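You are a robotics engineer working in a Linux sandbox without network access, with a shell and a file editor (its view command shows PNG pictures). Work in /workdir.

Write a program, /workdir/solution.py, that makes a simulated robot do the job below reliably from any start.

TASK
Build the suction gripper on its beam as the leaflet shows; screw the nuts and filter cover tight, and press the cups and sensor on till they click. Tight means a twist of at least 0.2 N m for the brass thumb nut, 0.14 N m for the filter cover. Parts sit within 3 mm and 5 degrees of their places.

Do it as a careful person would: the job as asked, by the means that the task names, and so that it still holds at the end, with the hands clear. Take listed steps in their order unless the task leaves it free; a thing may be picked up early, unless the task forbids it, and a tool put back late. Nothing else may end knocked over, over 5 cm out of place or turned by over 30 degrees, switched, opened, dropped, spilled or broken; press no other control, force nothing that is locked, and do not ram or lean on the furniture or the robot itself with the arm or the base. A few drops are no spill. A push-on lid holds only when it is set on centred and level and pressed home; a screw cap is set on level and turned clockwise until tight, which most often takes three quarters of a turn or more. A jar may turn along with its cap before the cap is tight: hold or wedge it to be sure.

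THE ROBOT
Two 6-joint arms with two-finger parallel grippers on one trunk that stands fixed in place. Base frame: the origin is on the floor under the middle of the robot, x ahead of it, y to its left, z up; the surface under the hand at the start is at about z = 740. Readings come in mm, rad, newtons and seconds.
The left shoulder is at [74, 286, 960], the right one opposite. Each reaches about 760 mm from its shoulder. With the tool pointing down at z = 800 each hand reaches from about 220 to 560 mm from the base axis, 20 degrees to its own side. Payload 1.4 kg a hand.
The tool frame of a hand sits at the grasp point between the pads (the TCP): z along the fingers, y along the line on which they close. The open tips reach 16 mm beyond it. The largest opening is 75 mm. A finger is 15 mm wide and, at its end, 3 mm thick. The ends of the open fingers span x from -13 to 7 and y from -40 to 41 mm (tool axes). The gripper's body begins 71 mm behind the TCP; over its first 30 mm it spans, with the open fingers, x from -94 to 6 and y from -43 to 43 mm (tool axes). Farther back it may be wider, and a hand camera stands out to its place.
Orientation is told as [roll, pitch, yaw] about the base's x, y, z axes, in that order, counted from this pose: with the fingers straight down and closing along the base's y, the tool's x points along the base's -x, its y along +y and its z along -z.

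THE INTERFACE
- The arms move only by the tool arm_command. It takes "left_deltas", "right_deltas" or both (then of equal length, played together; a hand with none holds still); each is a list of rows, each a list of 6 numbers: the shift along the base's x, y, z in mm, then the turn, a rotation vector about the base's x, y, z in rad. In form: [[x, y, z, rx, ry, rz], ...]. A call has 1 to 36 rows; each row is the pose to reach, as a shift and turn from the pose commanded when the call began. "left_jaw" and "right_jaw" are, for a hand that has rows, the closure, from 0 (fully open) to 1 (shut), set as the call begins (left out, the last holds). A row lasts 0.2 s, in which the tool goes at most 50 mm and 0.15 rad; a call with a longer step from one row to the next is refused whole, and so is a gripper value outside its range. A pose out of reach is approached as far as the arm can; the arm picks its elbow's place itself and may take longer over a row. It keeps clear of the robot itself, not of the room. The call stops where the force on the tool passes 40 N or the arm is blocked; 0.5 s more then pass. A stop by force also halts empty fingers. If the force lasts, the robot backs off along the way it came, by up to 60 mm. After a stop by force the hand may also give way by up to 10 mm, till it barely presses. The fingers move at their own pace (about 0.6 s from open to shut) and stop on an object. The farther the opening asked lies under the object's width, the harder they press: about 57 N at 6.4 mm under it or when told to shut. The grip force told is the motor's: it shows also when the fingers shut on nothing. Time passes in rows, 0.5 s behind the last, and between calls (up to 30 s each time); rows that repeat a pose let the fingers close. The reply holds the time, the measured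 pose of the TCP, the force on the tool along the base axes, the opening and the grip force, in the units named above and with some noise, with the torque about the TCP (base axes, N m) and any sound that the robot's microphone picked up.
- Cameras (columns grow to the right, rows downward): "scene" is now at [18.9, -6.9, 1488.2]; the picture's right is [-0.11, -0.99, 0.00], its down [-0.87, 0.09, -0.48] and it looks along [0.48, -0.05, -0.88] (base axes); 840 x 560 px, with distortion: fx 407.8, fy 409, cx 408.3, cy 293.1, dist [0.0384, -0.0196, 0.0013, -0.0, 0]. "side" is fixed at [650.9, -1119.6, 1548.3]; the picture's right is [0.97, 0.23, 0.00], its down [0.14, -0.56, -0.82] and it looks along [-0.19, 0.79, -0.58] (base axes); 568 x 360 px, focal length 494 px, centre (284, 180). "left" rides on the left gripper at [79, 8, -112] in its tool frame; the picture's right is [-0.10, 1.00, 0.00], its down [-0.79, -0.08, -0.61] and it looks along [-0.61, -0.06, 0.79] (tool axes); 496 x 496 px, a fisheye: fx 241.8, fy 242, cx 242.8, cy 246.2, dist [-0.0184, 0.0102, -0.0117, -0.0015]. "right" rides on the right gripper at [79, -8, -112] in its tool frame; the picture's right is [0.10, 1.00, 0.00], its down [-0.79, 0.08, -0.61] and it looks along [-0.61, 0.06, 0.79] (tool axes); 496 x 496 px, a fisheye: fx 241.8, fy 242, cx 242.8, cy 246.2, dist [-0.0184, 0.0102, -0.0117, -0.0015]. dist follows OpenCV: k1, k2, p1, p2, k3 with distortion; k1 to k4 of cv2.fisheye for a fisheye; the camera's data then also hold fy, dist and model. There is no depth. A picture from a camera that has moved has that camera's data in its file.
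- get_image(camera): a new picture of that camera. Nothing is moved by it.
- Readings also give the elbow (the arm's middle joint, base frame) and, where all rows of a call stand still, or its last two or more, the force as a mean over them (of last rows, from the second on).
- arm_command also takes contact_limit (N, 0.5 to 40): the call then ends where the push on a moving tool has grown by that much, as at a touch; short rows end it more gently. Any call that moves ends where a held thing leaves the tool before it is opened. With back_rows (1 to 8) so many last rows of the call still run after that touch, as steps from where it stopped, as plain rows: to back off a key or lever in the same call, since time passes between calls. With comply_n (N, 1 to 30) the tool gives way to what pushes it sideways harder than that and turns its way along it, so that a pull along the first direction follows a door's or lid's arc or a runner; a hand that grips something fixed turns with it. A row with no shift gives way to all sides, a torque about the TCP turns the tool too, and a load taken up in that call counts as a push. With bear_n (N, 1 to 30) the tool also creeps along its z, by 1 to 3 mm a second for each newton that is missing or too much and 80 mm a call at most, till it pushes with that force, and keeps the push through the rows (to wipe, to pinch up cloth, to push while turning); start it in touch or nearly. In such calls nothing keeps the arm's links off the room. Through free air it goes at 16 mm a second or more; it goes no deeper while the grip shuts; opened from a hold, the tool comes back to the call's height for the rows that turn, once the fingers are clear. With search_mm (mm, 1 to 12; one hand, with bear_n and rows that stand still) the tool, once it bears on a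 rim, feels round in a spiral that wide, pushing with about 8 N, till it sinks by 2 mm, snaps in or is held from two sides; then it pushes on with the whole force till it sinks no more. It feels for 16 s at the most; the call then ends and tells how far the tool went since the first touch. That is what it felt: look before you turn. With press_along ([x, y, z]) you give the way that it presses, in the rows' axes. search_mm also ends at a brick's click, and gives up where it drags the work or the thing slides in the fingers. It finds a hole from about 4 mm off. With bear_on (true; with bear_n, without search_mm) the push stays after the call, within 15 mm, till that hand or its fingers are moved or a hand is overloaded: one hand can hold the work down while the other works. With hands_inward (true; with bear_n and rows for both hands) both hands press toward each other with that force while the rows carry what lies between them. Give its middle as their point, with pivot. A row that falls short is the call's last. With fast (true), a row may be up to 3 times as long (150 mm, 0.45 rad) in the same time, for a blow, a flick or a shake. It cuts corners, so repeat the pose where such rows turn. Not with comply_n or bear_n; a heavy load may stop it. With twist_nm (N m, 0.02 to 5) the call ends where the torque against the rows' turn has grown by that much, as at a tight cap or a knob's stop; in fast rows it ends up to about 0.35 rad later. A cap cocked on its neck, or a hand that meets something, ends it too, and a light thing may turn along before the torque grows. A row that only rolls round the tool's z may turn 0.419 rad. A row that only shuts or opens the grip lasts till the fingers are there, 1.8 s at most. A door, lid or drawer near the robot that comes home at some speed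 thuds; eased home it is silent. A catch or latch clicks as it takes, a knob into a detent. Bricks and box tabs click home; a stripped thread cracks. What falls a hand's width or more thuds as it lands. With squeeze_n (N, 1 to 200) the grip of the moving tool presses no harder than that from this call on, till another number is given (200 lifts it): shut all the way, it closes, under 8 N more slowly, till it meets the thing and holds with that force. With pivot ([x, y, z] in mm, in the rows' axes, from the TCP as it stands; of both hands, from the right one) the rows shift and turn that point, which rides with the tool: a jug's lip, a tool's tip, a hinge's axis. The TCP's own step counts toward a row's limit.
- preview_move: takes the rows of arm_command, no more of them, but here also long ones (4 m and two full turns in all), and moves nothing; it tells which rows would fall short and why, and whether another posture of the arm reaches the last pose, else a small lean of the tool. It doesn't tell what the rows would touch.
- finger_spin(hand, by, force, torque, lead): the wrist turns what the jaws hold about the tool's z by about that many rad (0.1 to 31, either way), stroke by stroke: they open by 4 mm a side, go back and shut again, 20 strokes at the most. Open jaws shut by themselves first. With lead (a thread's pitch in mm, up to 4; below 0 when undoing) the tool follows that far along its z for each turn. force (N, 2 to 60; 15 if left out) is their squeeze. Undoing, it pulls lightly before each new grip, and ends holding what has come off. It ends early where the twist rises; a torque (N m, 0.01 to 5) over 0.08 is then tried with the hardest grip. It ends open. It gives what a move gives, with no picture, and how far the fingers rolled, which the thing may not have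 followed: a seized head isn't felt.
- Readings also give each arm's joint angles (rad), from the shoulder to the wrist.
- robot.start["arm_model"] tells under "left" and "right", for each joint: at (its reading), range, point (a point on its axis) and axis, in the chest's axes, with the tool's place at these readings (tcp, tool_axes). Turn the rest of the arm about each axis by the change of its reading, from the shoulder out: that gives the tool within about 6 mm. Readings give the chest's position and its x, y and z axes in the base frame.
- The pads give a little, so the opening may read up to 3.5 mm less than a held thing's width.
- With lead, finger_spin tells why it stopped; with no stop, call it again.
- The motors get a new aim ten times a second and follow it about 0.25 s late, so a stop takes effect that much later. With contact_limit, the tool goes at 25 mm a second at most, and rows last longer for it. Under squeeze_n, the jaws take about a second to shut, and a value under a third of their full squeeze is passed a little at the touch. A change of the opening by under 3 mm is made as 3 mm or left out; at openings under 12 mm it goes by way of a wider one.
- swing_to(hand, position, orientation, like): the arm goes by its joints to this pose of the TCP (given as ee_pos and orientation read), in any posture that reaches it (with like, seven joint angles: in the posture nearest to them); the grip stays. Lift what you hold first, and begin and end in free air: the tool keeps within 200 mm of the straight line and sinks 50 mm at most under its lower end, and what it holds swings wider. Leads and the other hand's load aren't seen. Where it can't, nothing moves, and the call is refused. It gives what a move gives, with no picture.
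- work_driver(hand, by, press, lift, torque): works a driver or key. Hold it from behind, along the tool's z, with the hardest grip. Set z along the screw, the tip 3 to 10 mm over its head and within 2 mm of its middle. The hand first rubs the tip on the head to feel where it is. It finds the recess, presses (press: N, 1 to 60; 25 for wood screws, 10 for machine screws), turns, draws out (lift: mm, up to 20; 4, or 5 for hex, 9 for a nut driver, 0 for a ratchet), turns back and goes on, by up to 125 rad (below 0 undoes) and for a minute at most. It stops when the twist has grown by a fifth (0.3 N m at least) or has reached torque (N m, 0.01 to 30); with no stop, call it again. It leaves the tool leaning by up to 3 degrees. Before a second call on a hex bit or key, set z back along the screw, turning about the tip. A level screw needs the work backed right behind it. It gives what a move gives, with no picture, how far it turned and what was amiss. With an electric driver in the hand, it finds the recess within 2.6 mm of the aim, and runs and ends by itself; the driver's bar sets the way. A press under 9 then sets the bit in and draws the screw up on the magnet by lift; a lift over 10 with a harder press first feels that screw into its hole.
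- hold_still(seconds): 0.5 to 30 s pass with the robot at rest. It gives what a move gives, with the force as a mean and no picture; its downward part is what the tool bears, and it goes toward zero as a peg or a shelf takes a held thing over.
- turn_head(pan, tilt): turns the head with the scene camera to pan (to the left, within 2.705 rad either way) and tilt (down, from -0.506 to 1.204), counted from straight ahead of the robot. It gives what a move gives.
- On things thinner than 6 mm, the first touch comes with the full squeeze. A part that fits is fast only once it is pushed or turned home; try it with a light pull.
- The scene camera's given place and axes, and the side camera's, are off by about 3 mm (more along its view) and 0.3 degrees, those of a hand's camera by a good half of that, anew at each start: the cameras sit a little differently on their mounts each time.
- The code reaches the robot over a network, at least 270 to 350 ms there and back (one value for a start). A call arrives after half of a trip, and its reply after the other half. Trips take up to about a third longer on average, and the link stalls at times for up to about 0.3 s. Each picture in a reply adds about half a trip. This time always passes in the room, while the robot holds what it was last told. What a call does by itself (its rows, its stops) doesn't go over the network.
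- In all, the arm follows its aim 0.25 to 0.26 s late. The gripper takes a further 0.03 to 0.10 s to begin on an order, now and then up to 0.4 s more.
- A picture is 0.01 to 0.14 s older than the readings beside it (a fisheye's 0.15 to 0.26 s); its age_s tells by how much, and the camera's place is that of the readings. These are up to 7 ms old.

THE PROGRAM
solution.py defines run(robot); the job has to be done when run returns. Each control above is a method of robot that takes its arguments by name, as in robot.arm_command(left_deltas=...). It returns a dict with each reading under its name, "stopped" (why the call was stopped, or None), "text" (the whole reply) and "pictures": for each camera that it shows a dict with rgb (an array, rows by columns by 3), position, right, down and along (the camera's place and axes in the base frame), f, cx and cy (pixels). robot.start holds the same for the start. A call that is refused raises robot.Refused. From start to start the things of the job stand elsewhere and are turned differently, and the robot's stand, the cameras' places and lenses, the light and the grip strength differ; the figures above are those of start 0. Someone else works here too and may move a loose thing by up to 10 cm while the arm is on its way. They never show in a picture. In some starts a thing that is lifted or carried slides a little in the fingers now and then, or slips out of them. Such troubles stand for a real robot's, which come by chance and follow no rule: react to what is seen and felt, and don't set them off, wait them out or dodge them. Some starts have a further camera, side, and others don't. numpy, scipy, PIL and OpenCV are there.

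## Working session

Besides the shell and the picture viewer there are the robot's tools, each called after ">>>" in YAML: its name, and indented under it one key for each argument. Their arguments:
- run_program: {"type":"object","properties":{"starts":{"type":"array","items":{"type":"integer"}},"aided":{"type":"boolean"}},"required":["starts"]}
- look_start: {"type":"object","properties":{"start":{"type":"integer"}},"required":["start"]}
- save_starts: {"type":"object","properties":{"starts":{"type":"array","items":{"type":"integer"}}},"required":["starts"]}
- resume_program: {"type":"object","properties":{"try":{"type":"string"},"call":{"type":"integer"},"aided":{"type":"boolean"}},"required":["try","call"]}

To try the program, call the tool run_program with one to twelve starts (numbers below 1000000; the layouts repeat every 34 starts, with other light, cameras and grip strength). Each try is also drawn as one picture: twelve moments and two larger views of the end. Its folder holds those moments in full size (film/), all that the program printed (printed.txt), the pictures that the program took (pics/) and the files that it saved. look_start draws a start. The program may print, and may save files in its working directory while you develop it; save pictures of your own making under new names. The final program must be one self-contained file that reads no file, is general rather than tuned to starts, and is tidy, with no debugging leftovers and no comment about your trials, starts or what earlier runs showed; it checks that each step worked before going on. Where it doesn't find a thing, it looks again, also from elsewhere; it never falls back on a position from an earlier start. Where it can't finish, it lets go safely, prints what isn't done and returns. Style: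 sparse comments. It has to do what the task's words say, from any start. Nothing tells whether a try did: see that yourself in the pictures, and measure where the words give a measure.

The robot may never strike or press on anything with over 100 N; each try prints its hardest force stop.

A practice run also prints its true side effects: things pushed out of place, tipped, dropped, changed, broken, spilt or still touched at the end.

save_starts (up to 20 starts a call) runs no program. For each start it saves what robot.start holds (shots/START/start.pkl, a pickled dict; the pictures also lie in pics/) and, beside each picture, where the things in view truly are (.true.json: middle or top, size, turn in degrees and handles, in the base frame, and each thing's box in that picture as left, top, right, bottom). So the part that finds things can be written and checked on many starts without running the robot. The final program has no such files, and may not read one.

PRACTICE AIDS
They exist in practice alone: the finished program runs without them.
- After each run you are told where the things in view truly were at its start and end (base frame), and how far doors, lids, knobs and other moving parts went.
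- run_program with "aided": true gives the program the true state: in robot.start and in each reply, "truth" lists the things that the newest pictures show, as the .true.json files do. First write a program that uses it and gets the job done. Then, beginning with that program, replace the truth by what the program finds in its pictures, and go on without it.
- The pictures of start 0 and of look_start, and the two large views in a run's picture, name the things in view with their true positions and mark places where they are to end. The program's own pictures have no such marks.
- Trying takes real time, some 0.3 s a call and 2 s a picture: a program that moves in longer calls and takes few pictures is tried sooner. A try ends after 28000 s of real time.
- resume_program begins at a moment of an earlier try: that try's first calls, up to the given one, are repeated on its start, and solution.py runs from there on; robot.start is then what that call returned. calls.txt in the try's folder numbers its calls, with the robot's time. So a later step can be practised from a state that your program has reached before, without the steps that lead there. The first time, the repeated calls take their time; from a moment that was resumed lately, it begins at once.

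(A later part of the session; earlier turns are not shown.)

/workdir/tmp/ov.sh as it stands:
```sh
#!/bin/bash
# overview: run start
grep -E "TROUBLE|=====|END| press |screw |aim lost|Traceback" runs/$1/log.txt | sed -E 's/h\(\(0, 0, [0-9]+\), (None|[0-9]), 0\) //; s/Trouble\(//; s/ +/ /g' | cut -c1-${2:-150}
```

```bash
cd /workdir; df -h . | tail -1; ls runs | tail -15; grep -l CRASH runs/054_*/log.txt; bash tmp/ov.sh 054_start104 200 | tail -80
```

```text
/dev/vda        252G   42G   40G  52% /
051_start66
052_start32
053_start66
054_start102
054_start104
054_start105
054_start107
054_start108
054_start117
054_start119
054_start121
054_start124
054_start126
054_start132
054_start134
 42 114.0 ===== 13.4 cup at [658. -31.] tilt 0 right h((0, 0, 13), None, 6.5) PINCH 0 o39 pick(7,45) -> [ 542. -440.] (-15,45)
 52 144.0 TROUBLE Moved('the cup is not in the fingers') 
 89 226.7 ===== 13.4 cup at [653. 66.] tilt 0 left h((0, 0, 13), None, 6.5) PINCH 0 o39 pick(-7,40) -> [468. 192.] (-15,40)
 92 236.5 TROUBLE Moved('the cup is not where it was') 
 100 253.7 ===== 16.7 cup at [654. 42.] tilt 0 left h((0, 0, 13), None, 6.5) PINCH -15 o39 pick(-30,45) -> [468. 192.] (-15,40)
 102 265.4 TROUBLE Moved('the cup is not where it was') 
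 104 271.0 ===== 17.9 cup at [ 662. -105.] tilt 0 right h((0, 0, 13), None, 6.5) PINCH -15 o39 pick(52,40) -> [ 542. -440.] (-15,35)
 108 287.5 TROUBLE Moved('a part nearby has been moved') 
 117 309.5 ===== 16.7 cup at [654. 65.] tilt 0 left h((0, 0, 13), None, 6.5) PINCH -15 o39 pick(-38,45) -> [468. 192.] (-15,40)
 142 364.0 ===== 1.4 cross arm at [444. 54.] tilt 0 right o38 pick(93,30) -> SEAT [ 596. -160.] (-0,30)
 173 426.8 ===== 3.9 cross arm at [394. 60.] tilt 0 left o38 pick(-82,45) -> SEAT [596. 25.] (-0,45)
 230 534.9 ===== 6.6 cup at [ 662. -106.] tilt 0 right o39 pick(-7,40) -> [388. 38.] (45,40)
 254 592.0 ===== 5.1 cross arm at [409. 221.] tilt 0 right h((0, 28, 22), 0, 0) o38 pick(81,35) -> SEAT [596. -67.] (-0,35)
 258 601.6 TROUBLE Moved('a part nearby has been moved') 
 268 631.3 ===== 3.6 nut at [519. 106.] tilt 0 left o42 pick(-15,15) -> [425. 82.] (-30,15)
 286 666.4 ===== 5.2 cross arm at [482. 341.] tilt 0 left o38 pick(108,30) -> SEAT [597. 118.] (-0,30)
 319 731.7 ===== 5.3 cross arm at [405. 222.] tilt 0 right h((0, 28, 22), 0, 0) o38 pick(81,35) -> SEAT [596. -67.] (-0,35)
 348 793.0 ===== 0.6 nut at [426. 83.] tilt 0 right o42 pick(45,30) -> SEAT [ 596. -160.] (15,30)
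 388 865.3 screw nut right [ 30. 67.5 -37.5]
 482 1156.5 ===== 3.1 nut at [528. 53.] tilt 0 left o42 pick(-82,30) -> SEAT [597. 118.] (-22,30)
 511 1216.2 screw nut left [ 40. 30. -67.5]
 627 1602.3 aim lost [ 4.86 11.35 -16.19 19.7 51.99 58.11] [-0. 0. -1. 1. -1. -1.] [-0.5 0.2 -0.7]
 638 1620.5 ===== SHOVE -20.9 nut at [640. 346. 754.] tilt 86 left axis [ 0.68 0.18 -0.71] y [-0.67 0.55 -0.5 ] tip [622. 346. 757.] stroke [75. 0. 0.]
 646 1649.3 ===== 12.4 nut at [640. 376.] tilt 82 left o42 pick(28,35) -> [380. 270.] (0,25)
 665 1690.1 ===== 10.2 nut at [370. 273.] tilt 90 left o42 pick(-1,-20) -> [440. 298.] (0,55)
 680 1727.4 ===== 2.1 nut at [436. 297.] tilt 0 left o42 pick(0,40) -> SEAT [596. 25.] (-30,40)
 701 1767.3 screw nut left [ 45. 15. -67.5]
 870 2293.8 aim lost [ 6.79 -20.54 71.16 -17.56 41.7 -4.29] [-1. 1. -1. 1. -1. -1.] [-2.5 2.2 -0.8]
 876 2305.4 TROUBLE 'the nut is not tight') 
 878 2310.1 screw nut right [50. 75. -7.5]
 985 2624.5 TROUBLE Moved('the nut is not where it was') 
 987 2630.8 ===== DRAG 4.6 nut at [763. 202. 747.] tilt 0 left axis [ 0.8 -0.34 -0.5 ] y [0.59 0.58 0.56] tip [763. 202. 757.] stroke [-79. 62. -0.]
 990 2642.0 TROUBLE Moved('the nut is not where it was') 
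 998 2658.8 ===== DRAG 3.4 nut at [752. 231. 747.] tilt 0 left axis [ 0.79 -0.3 -0.54] y [0.59 0.59 0.54] tip [752. 231. 757.] stroke [-100. 10. -0.]
1000 2665.2 TROUBLE Moved('the nut lies elsewhere') 
1002 2669.9 ===== DRAG 3.9 nut at [760. 226. 747.] tilt 0 left axis [ 0.84 -0.2 -0.5 ] y [0.49 0.67 0.56] tip [760. 226. 757.] stroke [-81. 59. -0.]
1022 2711.2 ===== DRAG 4.4 nut at [764. 228. 747.] tilt 0 left axis [ 0.84 -0.2 -0.5 ] y [0.49 0.67 0.56] tip [764. 228. 757.] stroke [-90. 9. -0.]
1040 2753.7 ===== DRAG 5.1 nut at [772. 243. 747.] tilt 0 left axis [ 0.84 -0.3 -0.46] y [0.54 0.62 0.57] tip [772. 243. 757.] stroke [-74. 51. -0.]
1057 2795.3 ===== DRAG 5.5 nut at [776. 251. 754.] tilt 93 left axis [ 0.89 -0.18 -0.42] y [0.42 0.7 0.58] tip [776. 251. 770.] stroke [-88. -17. -0.]
1059 2802.6 TROUBLE Moved('the nut lies elsewhere') 
1061 2807.1 ===== DRAG 5.1 nut at [772. 246. 755.] tilt 93 left axis [ 0.84 -0.29 -0.46] y [0.53 0.62 0.57] tip [772. 246. 771.] stroke [-94. 33. -0.]
1120 2951.1 ===== DRAG 3.8 nut at [767. 244. 753.] tilt 95 left axis [ 0.89 0.05 -0.46] y [-0.05 1. 0. ] tip [767. 244. 769.] stroke [-98. -18. -0.]
1138 2995.9 ===== DRAG 7.4 nut at [768. 244. 754.] tilt 91 left axis [ 0.89 0.05 -0.46] y [-0.05 1. 0. ] tip [768. 244. 770.] stroke [-98. -18. -0.]
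1159 3042.6 ===== DRAG 11.2 nut at [770. 243. 753.] tilt 89 left axis [ 0.73 -0.5 -0.46] y [0.68 0.46 0.57] tip [770. 243. 768.] stroke [-69. -58. -0.]
1178 3090.2 ===== DRAG 5.4 nut at [766. 240. 754.] tilt 89 left axis [ 0.81 -0.29 -0.5 ] y [0.56 0.61 0.56] tip [766. 240. 769.] stroke [-94. 34. -0.]
1195 3134.0 ===== DRAG 11.0 nut at [772. 243. 753.] tilt 89 left axis [ 0.84 -0.3 -0.46] y [0.54 0.62 0.57] tip [772. 243. 769.] stroke [-98. -18. -0.]
1212 3177.8 ===== DRAG 11.7 nut at [774. 248. 754.] tilt 90 left axis [ 0.87 -0.18 -0.46] y [0.45 0.69 0.57] tip [774. 248. 770.] stroke [-65. 76. -0.]
1230 3220.0 TROUBLE Moved('the nut is not where it was') 
1274 3327.1 TROUBLE Moved('the nut is not where it was') 
1318 3432.9 TROUBLE Moved('the nut is not where it was') 
1326 3451.3 TROUBLE Moved('the nut is not where it was') 
1334 3469.5 TROUBLE Moved('the nut is not where it was') 
1342 3487.8 TROUBLE Moved('the nut is not where it was') 
1392 3610.2 TROUBLE Moved('the nut is not where it was') 
1400 3630.7 TROUBLE Moved('the nut is not where it was') 
1408 3647.8 TROUBLE Moved('the nut is not where it was') 
1453 3752.5 TROUBLE Moved('the nut is not where it was') 
1461 3769.5 TROUBLE Moved('the nut is not where it was') 
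1505 3872.6 TROUBLE Moved('the nut is not where it was') 
1505 3872.6 STOP Traceback (most recent call last):
```

```bash
cd /workdir; bash tmp/ov.sh 054_start119 200 | tail -90
```

```text
 37 99.2 ===== 3.2 cup at [551. 34.] tilt 0 left o39 pick(-15,25) -> [378. 305.] (0,25)
 56 141.6 ===== 1.0 cross arm at [418. 53.] tilt 0 left o38 pick(-87,20) -> SEAT [492. 24.] (0,20)
 83 192.7 ===== 3.1 filter at [ 561. -172.] tilt 0 right o32 pick(15,20) -> [ 518. -405.] (-15,20)
 101 230.8 ===== 0.2 cross arm at [283. 90.] tilt 0 right o38 pick(69,20) -> SEAT [ 493. -161.] (0,20)
 130 285.2 ===== 3.2 cup at [553. -55.] tilt 0 right o39 pick(15,20) -> [292. 55.] (60,20)
 151 324.8 ===== 0.6 cross arm at [354. 50.] tilt 0 right o38 pick(85,20) -> SEAT [492. -69.] (0,20)
 177 371.8 ===== 0.9 cross arm at [286. 258.] tilt 0 left o38 pick(-72,15) -> SEAT [492. 116.] (0,15)
 209 431.6 ===== 0.1 nut at [501. 366.] tilt 0 left o42 pick(7,20) -> SEAT [492. 116.] (-22,20)
 234 476.3 screw nut left [ 20. 37.5 -82.5]
 314 733.5 ===== 0.1 nut at [443. 375.] tilt 0 left o42 pick(7,20) -> SEAT [492. 24.] (-30,20)
 340 779.9 screw nut left [ 20. 30. -90.]
 420 1032.8 ===== 1.2 nut at [607. 231.] tilt 0 left o42 pick(-7,35) -> SEAT [492. -69.] (-38,35)
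 445 1080.8 screw nut right [ 20. 90. -30.]
 523 1332.5 ===== 4.0 nut at [674. 225.] tilt 0 left o42 pick(-45,45) -> SEAT [ 493. -161.] (-45,45)
 568 1426.5 screw nut right [ 20. 75. -45.]
 643 1678.9 ===== 0.1 cup at [ 402. -209.] tilt 0 right o39 pick(15,20) -> SEAT [ 549. -161.] (15,20)
 670 1722.9 press cup right [15. 30.] False
 681 1744.4 ===== 0.2 cup at [377. 306.] tilt 0 left o39 pick(0,25) -> SEAT [548. 116.] (-22,25)
 684 1753.3 TROUBLE Moved('the cup is not where it was') 
 692 1773.6 ===== 0.2 cup at [440. 381.] tilt 0 left o39 pick(7,25) -> SEAT [548. 116.] (-22,25)
 715 1819.6 TROUBLE Moved('the cup is not in the fingers') 
 723 1837.8 ===== SHOVE -5.5 cup at [557. 125. 750.] tilt 79 left axis [-0. -0.57 -0.82] y [-1. 0. 0.] tip [535. 135. 747.] stroke [ 28. -11. 0.]
 742 1891.8 ===== SHOVE -1.3 cup at [571. 114. 749.] tilt 81 left axis [ 0.35 -0.61 -0.71] y [ 0.36 0.79 -0.5 ] tip [562. 137. 746.] stroke [ 10. -23. 0.]
 758 1932.8 ===== SHOVE -0.5 cup at [573. 101. 750.] tilt 81 left axis [ 0.3 0.3 -0.91] y [-0.71 0.71 0. ] tip [564. 80. 755.] stroke [ 8. 18. 0.]
 777 1983.9 ===== SHOVE -2.2 cup at [566. 112. 750.] tilt 81 left axis [ 0.21 -0.79 -0.57] y [-0.15 0.55 -0.82] tip [543. 122. 755.] stroke [18. -8. 0.]
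 793 2027.7 ===== SHOVE -0.2 cup at [571. 107. 750.] tilt 80 left axis [ 0.41 -0.71 -0.57] y [ 0.41 0.7 -0.58] tip [555. 124. 747.] stroke [ 11. -11. 0.]
 809 2068.4 ===== SHOVE -6.3 cup at [575. 103. 750.] tilt 83 left axis [ 0. -0.71 -0.71] y [1. 0. 0.] tip [575. 128. 756.] stroke [ 0. -20. 0.]
 828 2113.9 ===== SHOVE -7.3 cup at [576. 96. 750.] tilt 82 left axis [ 0. -0.57 -0.82] y [1. 0. 0.] tip [586. 119. 755.] stroke [ -8. -18. 0.]
 845 2162.3 ===== SHOVE -0.6 cup at [569. 91. 750.] tilt 84 left axis [ 0.55 0.15 -0.82] y [-0.26 0.97 0. ] tip [548. 82. 756.] stroke [14. 6. 0.]
 861 2201.4 ===== SHOVE -8.7 cup at [576. 94. 750.] tilt 83 left axis [ 0. -0.57 -0.82] y [1. 0. 0.] tip [585. 118. 755.] stroke [ -8. -18. 0.]
 877 2244.6 ===== SHOVE -1.1 cup at [573. 90. 750.] tilt 84 left axis [ 0.3 0.3 -0.91] y [-0.71 0.71 0. ] tip [589. 106. 755.] stroke [-25. -25. 0.]
 882 2262.2 TROUBLE 'the left hand met something') 
 884 2266.7 ===== SHOVE 0.0 cup at [573. 90. 750.] tilt 84 left axis [ 0.41 0.11 -0.91] y [0.44 0.85 0.3 ] tip [559. 76. 755.] stroke [11. 11. 0.]
 886 2273.6 TROUBLE 'the left hand met something') 
 888 2278.1 ===== SHOVE 0.3 cup at [573. 90. 750.] tilt 84 left axis [ 0.37 0.21 -0.91] y [-0.5 0.87 0. ] tip [565. 70. 755.] stroke [10. 23. 0.]
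 904 2317.5 ===== SHOVE -0.2 cup at [547. 74. 749.] tilt 81 left axis [ 0.26 0. -0.97] y [0. 1. 0.] tip [531. 90. 755.] stroke [ 11. -11. 0.]
 920 2357.6 ===== SHOVE -9.7 cup at [554. 68. 750.] tilt 82 left axis [ 0. -0.26 -0.97] y [1. 0. 0.] tip [533. 60. 755.] stroke [18. 8. 0.]
 939 2406.0 ===== 0.2 cup at [294. 57.] tilt 0 left o39 pick(-45,25) -> SEAT [549. 117.] (-22,25)
 990 2485.0 press cup left [-22.5 30. ] False
1004 2509.6 ===== 0.6 cup at [ 453. -409.] tilt 0 right o39 pick(-15,30) -> SEAT [549. -69.] (22,30)
1038 2568.8 press cup right [22.5 30. ] False
1052 2594.3 ===== 1.0 cup at [340. -99.] tilt 0 left o39 pick(-52,30) -> SEAT [548. 24.] (-30,30)
1079 2651.0 press cup left [-30. 35.] False
1091 2674.1 ===== 0.1 cup at [ 346. -269.] tilt 0 right o39 pick(7,20) -> SEAT [ 437. -161.] (22,20)
1128 2744.0 press cup right [22.5 30. ] False
1140 2767.7 ===== 0.1 cup at [ 381. -337.] tilt 0 right o39 pick(-7,20) -> SEAT [436. 24.] (38,20)
1165 2810.9 press cup left [-37.5 30. ] False
1177 2839.0 ===== 0.8 cup at [ 256. -276.] tilt 0 right o39 pick(60,10) -> SEAT [436. -69.] (30,10)
1202 2883.2 press cup left [-45. 30.] False
1214 2911.7 TROUBLE Moved('the cup is not where it was') 
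1222 2932.9 TROUBLE Moved('the cup is not where it was') 
1230 2954.8 TROUBLE Moved('the cup is not where it was') 
1238 2976.5 TROUBLE Moved('the cup is not where it was') 
1246 2998.4 TROUBLE Moved('the cup is not where it was') 
1254 3020.4 TROUBLE Moved('the cup is not where it was') 
1262 3042.1 TROUBLE Moved('the cup is not where it was') 
1270 3064.1 TROUBLE Moved('the cup is not where it was') 
1278 3086.1 TROUBLE Moved('the cup is not where it was') 
1286 3108.6 TROUBLE Moved('the cup is not where it was') 
1294 3130.9 TROUBLE Moved('the cup is not where it was') 
1302 3153.7 TROUBLE Moved('the cup is not where it was') 
1310 3176.3 TROUBLE Moved('the cup is not where it was') 
1318 3199.0 TROUBLE Moved('the cup is not where it was') 
1326 3222.3 TROUBLE Moved('the cup is not where it was') 
1334 3245.3 TROUBLE Moved('the cup is not where it was') 
1342 3268.6 TROUBLE Moved('the cup is not where it was') 
1350 3291.9 TROUBLE Moved('the cup is not where it was') 
1358 3314.9 TROUBLE Moved('the cup is not where it was') 
1366 3337.9 TROUBLE Moved('the cup is not where it was') 
1374 3360.9 TROUBLE Moved('the cup is not where it was') 
1382 3383.7 TROUBLE Moved('the cup is not where it was') 
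1390 3406.8 TROUBLE Moved('the cup is not where it was') 
1398 3430.3 TROUBLE Moved('the cup is not where it was') 
1406 3453.4 TROUBLE Moved('the cup is not where it was') 
1414 3476.8 TROUBLE Moved('the cup is not where it was') 
1422 3500.0 TROUBLE Moved('the cup is not where it was') 
1430 3523.4 TROUBLE Moved('the cup is not where it was') 
1438 3545.2 TROUBLE Moved('the cup is not where it was') 
1446 3567.4 TROUBLE Moved('the cup is not where it was') 
1454 3589.7 TROUBLE Moved('the cup is not where it was') 
1462 3611.7 TROUBLE Moved('the cup is not where it was') 
1470 3633.6 TROUBLE Moved('the cup is not where it was') 
1478 3655.3 TROUBLE Moved('the cup is not where it was') 
1486 3677.4 TROUBLE Moved('the cup is not where it was') 
1494 3699.1 TROUBLE Moved('the cup is not where it was') 
1502 3721.1 TROUBLE Moved('the cup is not where it was') 
1510 3742.9 TROUBLE Moved('the cup is not where it was') 
1518 3765.0 TROUBLE Moved('the cup is not where it was') 
1526 3786.8 TROUBLE Moved('the cup is not where it was') 
1528 3794.7 STOP Traceback (most recent call last):
```

```bash
cd /workdir; head -c 36000 src/60_job.py | head -c 29000
```

```text
# ---------------------------------------------------------------- the job

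SQUEEZE = {"cross arm": 200, "nut": 30, "filter": 15, "cover": 25, "sensor": 45}
CUP_HOLD = 20.5     # opening that holds a cup without closing its bore
HOVER = 6.0         # height over its pin at which a cup is lined up
PATIENCE = 1200     # seconds that may pass without a part being made fast
# Height over the seat on top of the pin, the drop that tells it has entered, and the push, turns and draw to feel with.
Feel = namedtuple("Feel", "rise drop force angles draw")
FEEL = {
    "cross arm": Feel(STUD_TOP - BEAM_TOP, 5.0, 3, (0.2, -0.2, 0.1, 0), 2.5),
    "nut": Feel(12.5, 3.0, 3, (0.2, -0.15, 0.2, 0), 3.5),
    "cup": Feel(NIPPLE_TOP - NIPPLE_FOOT, 2.6, 0, (), 0),
    "filter": Feel(FILTER_PIN - FILTER_SEAT, 2.5, 3, (0.15, -0.15, 0), 2.0),
    "cover": Feel(FILTER_SEAT - COVER_SEAT, -1.5, 3, (0.2, -0.2, 0), 1.0),
    "sensor": Feel(SENSOR_PIN - BEAM_TOP, 3.0, 3, (0.07, -0.07, 0.04, 0), 2.0),
}
# How far a hole may be from where it is seen, and how far off it still takes its pin: along and across the heading.
CAPTURE = {"cup": ((1.0, 0.35), (1.0, 0.45)), "sensor": ((1.3, 0.5), (1.3, 0.7))}
LOOSE_HEIGHT = {"cross arm": 2, "nut": 9, "cup": 6.5, "filter": 2.5, "cover": 9, "sensor": 4.5}   # when just set on
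TIGHT = {"nut": 0.2, "cover": 0.14}
SNAPPING = ("cup", "sensor")
# Where the left hand looks from: x and y from the beam, z, heading in rad and lean in degrees.
STATIONS = [(-150, 170, 960, -0.2, 5), (-190, 310, 940, 0, -8), (-190, 80, 940, -0.3, -8), (-50, 170, 900, -0.9, 25),
            (-40, 170, 900, 0.6, 25), (10, 310, 920, 0, 12), (0, 90, 910, -0.4, 15)]


class Search:
    """Where a hole may lie from where it is seen, along and across the hand's heading; each miss narrows it."""

    STEP = 0.125
    OFFSETS = np.stack(np.meshgrid(np.arange(-5, 5.1, STEP), np.arange(-3, 3.1, STEP), indexing="ij"), -1)

    def __init__(self, middle, spread, reach):
        self.odds, self.reach = (1 + norm((self.OFFSETS - middle) / spread, axis=-1)**2 / 4)**-3, reach

    def aim(self):
        return self.OFFSETS[lowest_index(-gaussian_filter(self.odds, 0.7 * np.array(self.reach) / self.STEP))]

    def miss(self, offset, side):
        """Notes a miss, and on which side along the heading the hole was felt to be, if on any."""
        self.odds *= 1 - 0.8 * np.exp(-norm((self.OFFSETS - offset) / self.reach, axis=-1)**4)
        self.odds *= 1 + 0.85 * side * np.tanh((self.OFFSETS[..., 0] - offset[0]) / 0.5 - side)


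class Job:
    def __init__(self, robot):
        self.robot, self.arms, self.world = robot, [Arm(robot, name) for name in SIDE], None
        self.unparked, self.active = list(self.arms), None
        self.held = self.hold = self.hold_doubt = self.range_doubt = self.handle = None
        self.bias, self.sought, self.last_seen, self.attempt = {}, 0, None, None

    # ---- moving

    def park(self, arm):
        target = tool_pose(PARK * [1, -SIDE[arm.name], 1], 0, 0.1)
        if self.world is None:
            arm.glide(target)
        else:
            self.fly(arm, target)
        self.unparked.remove(arm)

    def travel(self, arm, target, opening=None):
        for other in [other for other in self.unparked if other is not arm]:
            self.park(other)
        self.unparked, self.active = [arm], arm
        self.fly(arm, target, opening)

    def approach(self, arm, point, heading, lean):
        """Notes what is being tried, so that another way is preferred if it fails."""
        self.attempt = arm, (point, heading, lean)

    def fly(self, arm, target, opening=None):
        """Lifts the hand, swings it over whatever lies between and lowers it to the target."""
        start, centre, relief = arm.tool, shoulder(arm.name), Relief(self.world)
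        cloud = hand_cloud(arm.name, round(max(arm.opening, opening or 0)))
        if self.held:
            load = apply(self.hold, self.held.shape.edges(UP)[0])
            cloud = np.vstack([cloud, load - 0.15 * np.outer(norm(load - GRIP, axis=1), start[2, :3])])     # it may droop
        a, b = (bearing(T[:3, 3] - centre) for T in (start, target))
        A, B, step = turned(start, -a, centre), turned(target, -b, centre), gap(start, target)
        turn = yaw_of(B) - yaw_of(A)
        shares = np.linspace(0, 1, int(max(norm(step[:3]) / 25, norm(step[3:]) / 0.1, abs(turn) / 0.1)) + 2)
        path = np.array([self.reachable(arm, turned(blend(A, B, t, turn), a + t * (b - a), centre), cloud) for t in shares])
        need = maximum_filter1d(path[:, 2, 3] + 16 - relief.headroom(path, cloud), 5)
        need = np.minimum(np.maximum.accumulate(need), np.maximum.accumulate(need[::-1])[::-1])
        path = [self.reachable(arm, raised(T, max(z - T[2, 3], 0)), cloud) for T, z in zip(path, need)]
        if path[0][2, 3] > start[2, 3] + 8:
            arm.glide(raised(start, min(25, path[0][2, 3] - start[2, 3])), path[0], speed=110, free=False)
            if arm.tool[2, 3] < path[0][2, 3] - 10:
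                arm.glide(raised(path[0], 12), speed=60)
        if path[-1][2, 3] > target[2, 3] + 8:
            arm.glide(*path[1:], opening=opening)
            arm.glide(target, speed=110)
        else:
            arm.glide(*path[1:-1], target, opening=opening)

    def reachable(self, arm, T, cloud):
        """The pose, moved off the wall and toward or from the shoulder as far as it has to be."""
        T = shifted(T, [0, min(self.world.wall - 12 - apply(T, cloud)[:, 1].max(), 0), 0])
        way = unit((T[:3, 3] - shoulder(arm.name)) * [1, 1, 0])
        shifts = np.arange(0, 150, 3).repeat(2) * np.tile([-1, 1], 50)
        poses = shifted(np.tile(T, (len(shifts), 1, 1)), np.outer(shifts, way))
        return poses[np.minimum(arm.slack(poses), 0.12).argmax()]

    def rise(self, arm, height):
        cloud, floor = hand_cloud(arm.name, round(arm.opening)), arm.tool[2, 3]
        for again in (False, True):
            start = arm.tool
            arm.glide(raised(start, height / 2), self.reachable(arm, raised(start, height), cloud), speed=60, free=again)
            if height <= 15 or arm.tool[2, 3] > floor + 0.5 * height:
                return
        raise Trouble(f"the {arm.name} hand is held down")

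    # ---- looking

    def follow(self):
        if self.held:
            self.held.T = self.active.tool @ self.hold

    def look(self, arm):
        view = arm.picture()
        view.balance(self.world.beam.p)
        self.follow()
        C0 = view.C
        marks = self.world.marks
        view.score = arm.calibrate(view, marks, self.world.bodies(*marks) + [self.held] * bool(self.held))
        note('look', arm.name, view.score, deg(gap(C0, view.C)))
        self.follow()
        return view

    def find_beam(self):
        score, beam = find_beam(View(self.robot.start["pictures"]["scene"]))
        for pan in (0.0, -0.3, 0.3):
            if score > 0.45:
                break
            for arm in list(self.unparked):
                self.park(arm)
            self.robot.turn_head(pan=pan, tilt=1.0)
            score, beam = find_beam(View(self.robot.get_image(camera="scene")["pictures"]["scene"]))
        note('beam', score, beam and beam.p)
        if score < 0.35:
            raise Trouble("the beam was not found")
        return beam

    def survey(self, shift=0.0):
        """Pictures of the whole table from both hands."""
        views, beam = [], self.world.beam.p
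        for arm in sorted(self.arms, key=lambda arm: arm not in self.unparked):
            side = -SIDE[arm.name]
            for x, y, z, heading, lean in STATIONS:
                poses = [tool_pose((beam[0] + x, beam[1] + side * y, z), side * (heading + shift), rad(more))
                         for more in range(lean, 50, 3)]
                self.travel(arm, next((T for T in poses if arm.slack(T) > 0.3), max(poses, key=arm.slack)), 75)
                view = self.look(arm)
                snap('survey', view, [self.world.beam])
                view = view if view.score else self.look(arm)
                if view.score:
                    views.append(view)
        if len(views) < 4:
            raise Trouble("the hands' cameras do not find the beam")
        return views

    def begin(self):
        beam = self.find_beam()
        for arm in self.arms:
            score, seat = arm.seat_camera(View(self.robot.start["pictures"][arm.name]))
            note('seat', arm.name, score)
            arm.seat = seat if score > 0.35 else arm.seat
        if self.arms[0] in self.unparked:
            self.park(self.arms[0])
        self.world = World(beam)
        views = self.survey()
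        self.world.map_table(views)
        self.world.search(views)

    def inspect(self, point):
        """Close pictures of a place from three sides."""
        relief, views = Relief(self.world), []
        point = np.r_[point[:2], TABLE + 125]
        tables = [(rate(arm, relief, point, HEADINGS, [75]) + 0.5 * (arm is not self.active), arm) for arm in self.arms]
        costs, arm = min(tables, key=lambda table: table[0].min())
        while not np.isfinite(costs.min()) and point[0] > 200:
            point = point - [25, 0, 0]
            costs = rate(arm, relief, point, HEADINGS, [75])
        costs = costs + 2 * lean_cost(LEANS + rad(18))
        for _ in range(3):
            i, k = lowest_index(costs)
            if np.isfinite(costs[i, k]):
                self.travel(arm, grasp_pose(point, HEADINGS[i], LEANS[k]), 75)
                views.append(self.look(arm))
                snap('inspect', views[-1], self.world.loose + self.world.fitted, self.world.bodies())
            costs = costs + 10 * np.exp(-(wrap(HEADINGS - HEADINGS[i]) / rad(40))**2)[:, None]
        return views

    def find_missing(self, kind):
        """Looks for lost parts: where one was last seen, then all over the table."""
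        def lost():
            return sum(map(self.world.missing, NEEDED))

        def lacking():
            return lost() > self.sought or not any(part.kind == kind for part in self.world.loose)

        if lacking() and self.last_seen is not None:
            self.look_closer(self.inspect(self.last_seen))
        for shift in (0.3, -0.3):
            if lacking():
                self.world.search(self.survey(shift))
            for spot in self.world.suspects()[:2]:
                if lacking():
                    self.look_closer(self.inspect(spot))
        for part in [part for part in self.world.loose if not part.inspected and (part.score < 0.35 or not part.upright)]:
            views, part.inspected = self.inspect(part.centre), True
            self.world.loose.remove(part)
            if not any(norm(found.centre - part.centre) < 30 for found in self.look_closer(views)):
                self.world.loose += [part] * bool(self.world.missing(part.kind))
        self.sought, self.last_seen = lost(), None

    def look_closer(self, views):
        found = self.world.search(views)
        for part in found:
            part.inspected = True
        return found

    def fit_loose(self, arm, view, part):
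        """The best fit of a loose part at or near its place."""
        S = np.diag([part.doubt, part.doubt, 0.1] + [1e-4 if part.upright else 0.03] * 2
                    + [1e-4 if part.upright and part.kind in ROUND else 0.03 * part.doubt])**2
        S[:3, :3] += arm.doubt_at(view, part.centre)
        others = self.world.around(part) + [self.held] * bool(self.held)
        fit = view.fit([part], others, S, (6, 4, 3, 2, 2), part.centre)
        S[:2, :2] += 25 * np.eye(2)
        starts = [(slide * part.T[:3, 1], 0.55) for slide in (SLIDES if part.kind == "cross arm" else [0])]
        for shift, needed in starts + [(9 * rz(angle)[:, 0], 0.3) for angle in HEADINGS[::8]]:
            if fit.score < needed:
                wide = view.fit([part], others, S, (14, 10, 6, 4, 3, 2, 2), part.centre, np.r_[shift, 0, 0, 0])
                fit = wide if wide.score > fit.score + 0.12 else fit
        note('  refit', part.kind, fit.score, int(fit.count), deg(fit.x), part.centre)
        snap('refit', view, [part.moved(fit.D)], others)
        return fit

    def refit(self, arm, view, part):
        """Fits a loose part anew in a view, or gives it up as lost."""
        fit = self.fit_loose(arm, view, part)
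        if self.world.absent(view, part, fit) or (fit.score < 0.2 and fit.count > 40 and not part.inspected):
            self.lose(part)
        if fit.score > 0.25 and fit.count > 15:
            part.T, part.doubt = fit.D @ part.T, min(part.doubt, 0.8)
        if self.turn_over(view, part, fit):
            raise Moved(f"the {part.kind} lies the other way up")

    def turn_over(self, view, part, fit):
        """Takes a part to lie end for end if that suits the view far better. Returns whether it does."""
        if part.kind == "sensor" and fit.score > 0.25 and seam(view, part) < -0.04:
            part.T = part.flipped.T
            return True
        if fit.score > 0.5 or part.kind in ("cross arm", "filter", "sensor"):
            return False
        other = part.flipped
        spread = [2, 2, 1.5] + [0.02 if part.upright else 0.1] * 3
        flip = view.fit([other], self.world.around(part), spread, (6, 4, 3, 2, 2), other.centre)
        note('  flipped?', flip.score, int(flip.count))
        if flip.score < max(fit.score + 0.2, 0.5) or flip.count < 40:
            return False
        part.T = flip.D @ other.T
        return True

    def lose(self, part):
        self.world.loose.remove(part)
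        self.last_seen = part.centre
        raise Moved(f"the {part.kind} is not where it was")

    def sight(self, arm, seat=None):
        """Measures how the held part sits in the fingers, and where a cup's pin is. Returns the view."""
        view, part = self.look(arm), self.held
        others, R, across = self.world.around(part), np.kron(np.eye(2), arm.tool[:3, :3]), arm.tool[:3, 1]
        slips = np.array([np.r_[0.7 * UP, 0, 0, 0], np.r_[0.3 * across, 0, 0, 0], np.r_[0, 0, 0, 0.012 * across]])
        S = R @ self.hold_doubt @ R.T + slips.T @ slips + np.diag([0.08] * 3 + [0.003] * 3)**2
        # A cup's size in the picture tells its range poorly, and shows it too far when seen from the side.
        ray = np.r_[unit(part.centre - view.eye), 0, 0, 0] * (part.kind == "cup")
        blur, too_far = self.range_doubt**2 * np.outer(ray, ray), ray * np.interp(-ray[2], [0.36, 0.54, 0.7], [3.3, 2.2, 0.3])
        seen = [Body(IN_HAND[part.kind], part.T)]
        fit = view.fit(seen, others, S + blur, (5, 3, 3, 2), part.centre)
        note('  held', part.kind, fit.score, int(fit.count), deg(fit.x), arm.opening, 'range', ray @ (fit.x - too_far), ray[2])
        wanted = (0.72, 0.6) if part.kind == "cup" else (0.55, 0.3)
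        for turns, needed in zip(((0, -0.15, 0.15), (-0.8, -0.45, 0.45, 0.8)), wanted):
            if fit.score < (needed if fit.count > 80 or part.kind != "cross arm" else 0.2):
                wide = S + np.diag([1.5] * 3 + [0.02] * 3)**2 + (slips.T * [20, 1, (95 * turns[-1])**2]) @ slips
                starts = [np.r_[0, 0, dz, turn * across] for dz in (0, -4, 4) for turn in turns]
                slid = max((view.fit(seen, others, wide + blur, (10, 7, 5, 3, 3, 2), part.centre, x) for x in starts),
                           key=lambda f: f.score)
                note('  slid?', slid.score, int(slid.count), deg(slid.x))
                better = slid.score > max(fit.score + 0.12, 0.43 + 0.15 * turns[-1])
                if better and slid.score * slid.count > fit.score * fit.count:
                    fit, S = slid, wide
        snap('held', view, [part.moved(fit.D)], others)
        if not arm.holding and (arm.opening < 4 or self.world.absent(view, part, fit)):
            self.held, self.last_seen = None, part.centre if arm.slip is None else arm.slip
            raise Moved(f"the {part.kind} is not in the fingers")
        part.score = fit.score
        if fit.score > 0.25:
            W = np.linalg.inv(S + blur)
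            part.T = twist(S @ W @ (fit.x - too_far), part.centre) @ part.T
            S = S - S @ (W - W @ np.linalg.solve(fit.info + W, W)) @ S
        flipped = self.turn_over(view, part, fit)
        self.hold, self.hold_doubt, arm.slip = inv(arm.tool) @ part.T, R.T @ S @ R, None
        if flipped:
            raise Moved(f"the {part.kind} is held the other way up")
        if seat is not None and fit.score < 0.15 and fit.count > 40:
            raise Moved(f"the {part.kind} has shifted in the fingers")
        if seat is not None and seat.kind == "cup":
            pin, ray = Body(PIN, pose(None, seat.home[:3, 3])), unit(seat.home[:3, 3] - view.eye)
            pin_fit = max((view.fit([pin], [part], [1.0] * 3 + [1e-4] * 3, (4, 3, 3), start=np.r_[side * across, 0, 0, 0])
                           for side in (0, -1.5, 1.5)), key=lambda f: f.score)
            note('  pin', pin_fit.score, int(pin_fit.count), pin_fit.x[:3] @ rz(yaw_of(arm.tool)))
            if pin_fit.score > 0.55 and pin_fit.count > 8:
                seat.T = shifted(seat.home, pin_fit.x[:3] - ray * (ray @ pin_fit.x[:3]))
        return view

    def touch(self, arm, error):
        """Corrects the hold from a touch that shows the held part to be so much higher than it was thought."""
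        up = np.r_[arm.tool[2, :3], 0, 0, 0]
        gain = self.hold_doubt @ up / (up @ self.hold_doubt @ up + 0.5**2)
        self.hold = twist(gain * error, apply(self.hold, self.held.shape.centre)) @ self.hold
        self.hold_doubt, self.range_doubt = self.hold_doubt - np.outer(gain, up @ self.hold_doubt), 7.0

    def measure(self, arm, seat):
        """Fits a part that was set on its seat. Returns its height over the seat, or None where it isn't there."""
        view, others = self.look(arm), self.world.around(seat)
        spread = [0.6, 0.6, 3, 0.04, 0.04, 1e-4 if seat.kind in ROUND else 0.03]
        if seat.kind == "cross arm":
            spread[3:5] = 0.02, 0.02
        starts = [np.r_[0, 0, dz, 0, 0, 0] for dz in (0, -3, 3)]
        fit = max((view.fit([seat], others, spread, (5, 3, 2, 2), start=x) for x in starts), key=lambda f: f.score)
        snap('measure', view, [seat.moved(fit.D)], others)
        note('  measure', seat.kind, fit.score, int(fit.count), deg(gap(seat.home, fit.D @ seat.T)))
        if self.world.absent(view, seat, fit) or (fit.score < 0.25 and fit.count > 40):
            return None
        seat.T = fit.D @ seat.T if fit.score > 0.25 else seat.T
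        return seat.p[2] - seat.home[2, 3]

    # ---- handling

    def review(self, arm, part):
        """Looks at a part that the hand is about to touch, and at its neighbours."""
        view = self.look(arm)
        self.refit(arm, view, part)
        for gone in self.world.recheck(view, part.centre, part):
            self.last_seen = gone.centre
            raise Moved("a part nearby has been moved")

    def pick(self, move):
        part, arm, handle = move.part, move.hold.arm, move.hold.handle

        def grasp():
            point, headings = closings(part, handle)
            heading = headings[abs(wrap(headings - move.heading)).argmin()]
            return grasp_pose(point, heading, move.lean, handle.reach, handle.roll)

        def in_sight(height):
            eye = (raised(grasp(), height) @ arm.mount)[:3, 3]
            return np.mean(cast([part] + self.world.around(part), eye, unit(inner - eye))[2] == 0)

        inner = apply(part.T, part.shape.centre + 0.7 * (part.shape.hull - part.shape.centre))
        heights = [h for h in (45, 65, 85, 105) if h == 45 or arm.slack(raised(grasp(), h)) > 0.06]
        over = max(heights, key=lambda h: min(in_sight(h), 0.75))
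        cloud = hand_cloud(arm.name, round(move.hold.opening))
        self.approach(arm, move.hold.point, move.heading, move.lean)
        self.travel(arm, self.reachable(arm, raised(grasp(), over), cloud), move.hold.opening)
        for height in (13, 0):
            before = part.centre
            self.review(arm, part)
            if norm(part.centre - before) > 4 and Relief(self.world, [part]).clearance(grasp()[None], cloud)[0] < 1.5:
                raise Moved(f"no room for the fingers at the {part.kind}")
            lead = [raised(grasp(), min(over - 5, 40))] if norm(part.centre - before) > 3 and height else []
            arm.glide(*lead, raised(grasp(), height), speed=80 if height else 50, free=height > 0)
        # The tips may meet the table before the hand is thought to be down.
        if all(arm.settle(raised(grasp(), lift), (1.0, 1.0, 0.8, 0.02), handle.reach) > 4 for lift in (0, 5, 9)):
            raise Trouble(f"the hand does not get to the {part.kind}")
        note('at grasp', deg(gap(grasp(), arm.tool)))
        soft = part.kind == "cup"
        if soft:
            arm.cradle(CUP_HOLD)
        else:
            arm.grip(0, 6, squeeze_n=SQUEEZE[part.kind])
        note('closed', arm.opening, arm.reply[arm.name + '_grip_force'], true_of(part))
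        if arm.reply[arm.name + "_grip_force"] > 25 if soft else not handle.width - 4.5 < arm.opening < handle.width + 3:
            arm.grip(move.hold.opening)
            part.doubt = 4.0
            raise Trouble(f"the fingers did not take the {part.kind}")
        self.world.loose.remove(part)
        self.held, self.handle, self.hold = part, handle, self.squared(part, handle, inv(arm.tool) @ part.T)
        self.hold_doubt, self.range_doubt, arm.slip = np.diag([1.4, 0.8, 1.2, 0.02, 0.025, 0.02])**2, 3.0, None

    @staticmethod
    def squared(part, handle, hold):
        """A part's pose in the tool's axes once the fingers have centred it and turned it square."""
        R, point = hold[:3, :3], apply(hold, handle.point)
        if handle.axis is None:
            R = expm(-np.arcsin(R[1, 2]) * unit(np.cross(R[:, 2], [0, 1, 0]))) @ R
            R = R @ rz(np.arctan2(-R[1, 0], R[1, 1])) if part.kind in ROUND else R
        else:
            across = R[:, handle.axis] * np.sign(R[1, handle.axis])
            R = expm(np.cross(across, [0, 1, 0])) @ R
        return pose(R, point * [1, 0, 1] - R @ handle.point)

    def release(self, arm, opening):
        arm.relax()
        self.follow()
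        self.held = None
        arm.grip(opening, 4)

    def put(self, move):
        arm, part = move.hold.arm, self.held

        def goal(height):
            T = grasp_pose(np.r_[move.spot, TABLE], move.end_heading, move.end_lean, self.handle.reach)
            lowest = min(apply(T @ self.hold, part.shape.hull)[:, 2].min(), apply(T, hand_cloud(arm.name, 30))[:, 2].min() - 1)
            return raised(T, TABLE + height - lowest)

        self.approach(arm, move.spot, move.end_heading, move.end_lean)
        self.travel(arm, goal(20))
        self.sight(arm)
        arm.glide(goal(2.5), speed=50)
        arm.settle(goal(2), (3, 3, 1, 0.05), GRIP, 3)
        arm.send(arm.dip_commands(apply(arm.tool, GRIP), 3))
        note('put', apply(arm.tool @ self.hold, part.shape.hull)[:, 2].min(), arm.force)
        self.release(arm, move.hold.opening)
        R = part.T[:3, :3]
        if part.kind in ROUND and abs(R[2, 2]) < 0.7:
            R = rz(bearing(R[:, 2])) @ ry(rad(84 if part.kind == "cup" else 90))
        else:
            k = abs(R[2]).argmax()
            axis = np.cross(R[:, k] * np.sign(R[2, k]), UP)
            R = expm(unit(axis) * np.arcsin(norm(axis))) @ R
        swing = 0.6 * (R - part.T[:3, :3]) @ part.shape.centre
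        part = self.world.resting(part.kind, R, (part.centre + swing)[:2])
        part.doubt = 3.0
        self.world.loose.append(part)
        self.rise(arm, 40)
        self.refit(arm, self.look(arm), part)
        part.doubt, part.inspected = 2.5, not part.upright

    def rake(self, move):
        """Pulls a far part nearer with the held cross arm, and sets that down again."""
        arm, part, way = move.hold.arm, move.raked, rz(move.end_heading)[:, 0]

        def over(height, ahead):
            return self.goal(move._replace(seat=astride(part, move.end_heading)), height, (ahead, 0))

        self.approach(arm, over(0, 0)[:3, 3], move.end_heading, move.end_lean)
        for beyond in (4, 7, 1, 5) if part.kind == "nut" else (1, 4, -2, 2):
            self.travel(arm, over(32, beyond))
            for height in (17, 12):
                self.refit(arm, self.sight(arm), part)
                arm.glide(over(height, beyond), speed=50)
            arm.settle(over(12, beyond), (1.2, 1.5, 2, 0.03), self.hold[:3, 3], 4)
            arm.glide(over(0, beyond), speed=30, free=False)
            arm.settle(over(0, beyond), (2, 2, 1.5, 0.03), self.hold[:3, 3], 1)
            note('rake', beyond, (self.foot - astride(part, move.end_heading).p) @ rz(move.end_heading), arm.force, true_of(part))
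            before, landed = part.T, self.foot[2] < astride(part, move.end_heading).p[2] + 2.2
            if landed:
                for ahead in np.linspace(beyond, (move.spot - part.centre[:2]) @ way[:2], 4)[1:]:
                    arm.glide(over(0, ahead), speed=35, free=False)
                part.T = shifted(part.T, (self.foot - part.centre) * [1, 1, 0] + 3 * way)
                note('raked', self.foot, part.centre, true_of(part))
            part.doubt, part.score, part.inspected = 4.0, 0.0, False
            self.rise(arm, 32)
            view = self.sight(arm)
            if landed and not self.world.absent(view, part, self.fit_loose(arm, view, part)):
                break
            part.T = before
        self.refit(arm, view, part)
        self.recover()

    def shove(self, move):
        """Pushes a part along with the shut fingers, after which it has to be found anew."""
        arm, part = move.arm, move.part
        clear, near = (shifted(move.start, -back * move.start[:3, 2]) for back in (60, 22))
        self.world.shoved.append((part.centre, unit(move.stroke)))
        self.travel(arm, clear, 14)
        arm.shut()
        for target in (near, move.start):
            self.look(arm)
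            arm.glide(target, speed=40, free=target is near)
        arm.settle(move.start, (1.5, 1.5, 1.5, 0.03), PINCH, 3)
        note('shove from', deg(gap(move.start, arm.tool)), arm.force, true_of(part))
        self.world.loose.remove(part)
        self.last_seen = part.centre + move.stroke
        arm.glide(shifted(move.start, move.stroke), speed=25, free=False)
        note('shove to', deg(gap(shifted(move.start, move.stroke), arm.tool)), arm.force)
        arm.glide(move.start, clear, speed=50, free=False)

    def drag(self, move):
        """Draws a part along under the shut fingertips, after which it has to be found anew."""
        arm, part = move.arm, move.part
        before, cloud = part.centre, hand_cloud(arm.name, 0)
        self.world.shoved.append((part.centre, unit(move.stroke)))

        def above(height):
            return shifted(move.start, (part.centre - before) * [1, 1, 0] + height * UP)

        self.travel(arm, self.reachable(arm, above(35), cloud), 50)
        self.refit(arm, self.look(arm), part)
        if norm(part.centre - before) > 6:
            raise Moved(f"the {part.kind} lies elsewhere")
        arm.glide(self.reachable(arm, above(16), cloud), speed=50, opening=14)
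        arm.shut()
        self.look(arm)
        arm.glide(above(4), speed=40, free=False)
        arm.settle(above(3), (2, 2, 2.5, 0.04), PINCH, 3)
        note('drag from', deg(gap(above(0), arm.tool)), arm.force, true_of(part))
        self.world.loose.remove(part)
        self.last_seen = part.centre + move.stroke
        arm.send(arm.dip_commands(apply(arm.tool, PINCH), 9))
        start, tip = arm.tool, apply(arm.tool, PINCH)
        commands = arm.commands_for(arm.route([shifted(start, move.stroke)], 35))[0]
        arm.send(arm.bearing_down(commands + commands[-1:] * 2, tip, 5))
        note('drag', deg(gap(above(0), start)), deg(gap(shifted(start, move.stroke), arm.tool)), arm.force)
        arm.relax()
        self.rise(arm, 25)

    def goal(self, move, height, offset=(0, 0)):
        """The tool's pose that has the held part over its seat, offset along and across the heading."""
        seat, grip = move.seat, inv(self.hold)
        if seat.kind in ROUND:
            S = pose(rz(move.end_heading - yaw_of(grip)), seat.p)
        else:
            ways = [seat.T @ pose(rz(turn)) for turn in (0, np.pi)]
            S = min(ways, key=lambda S: abs(wrap(yaw_of(S @ grip) - move.end_heading)))
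        return shifted(S @ grip, rz(move.end_heading) @ [*offset, height])

    @property
    def foot(self):
        return apply(self.active.tool, self.hold[:3, 3])

    def standing(self, move):
        """The held part's foot from its seat: along the heading, across it and up."""
        return (self.foot - move.seat.p) @ rz(move.end_heading)

    @staticmethod
    def check_lean(move, target, limit):
        """Gives up a hold that has slid far, or so that the arm would have to be stretched out."""
        slid = heading_and_lean
```

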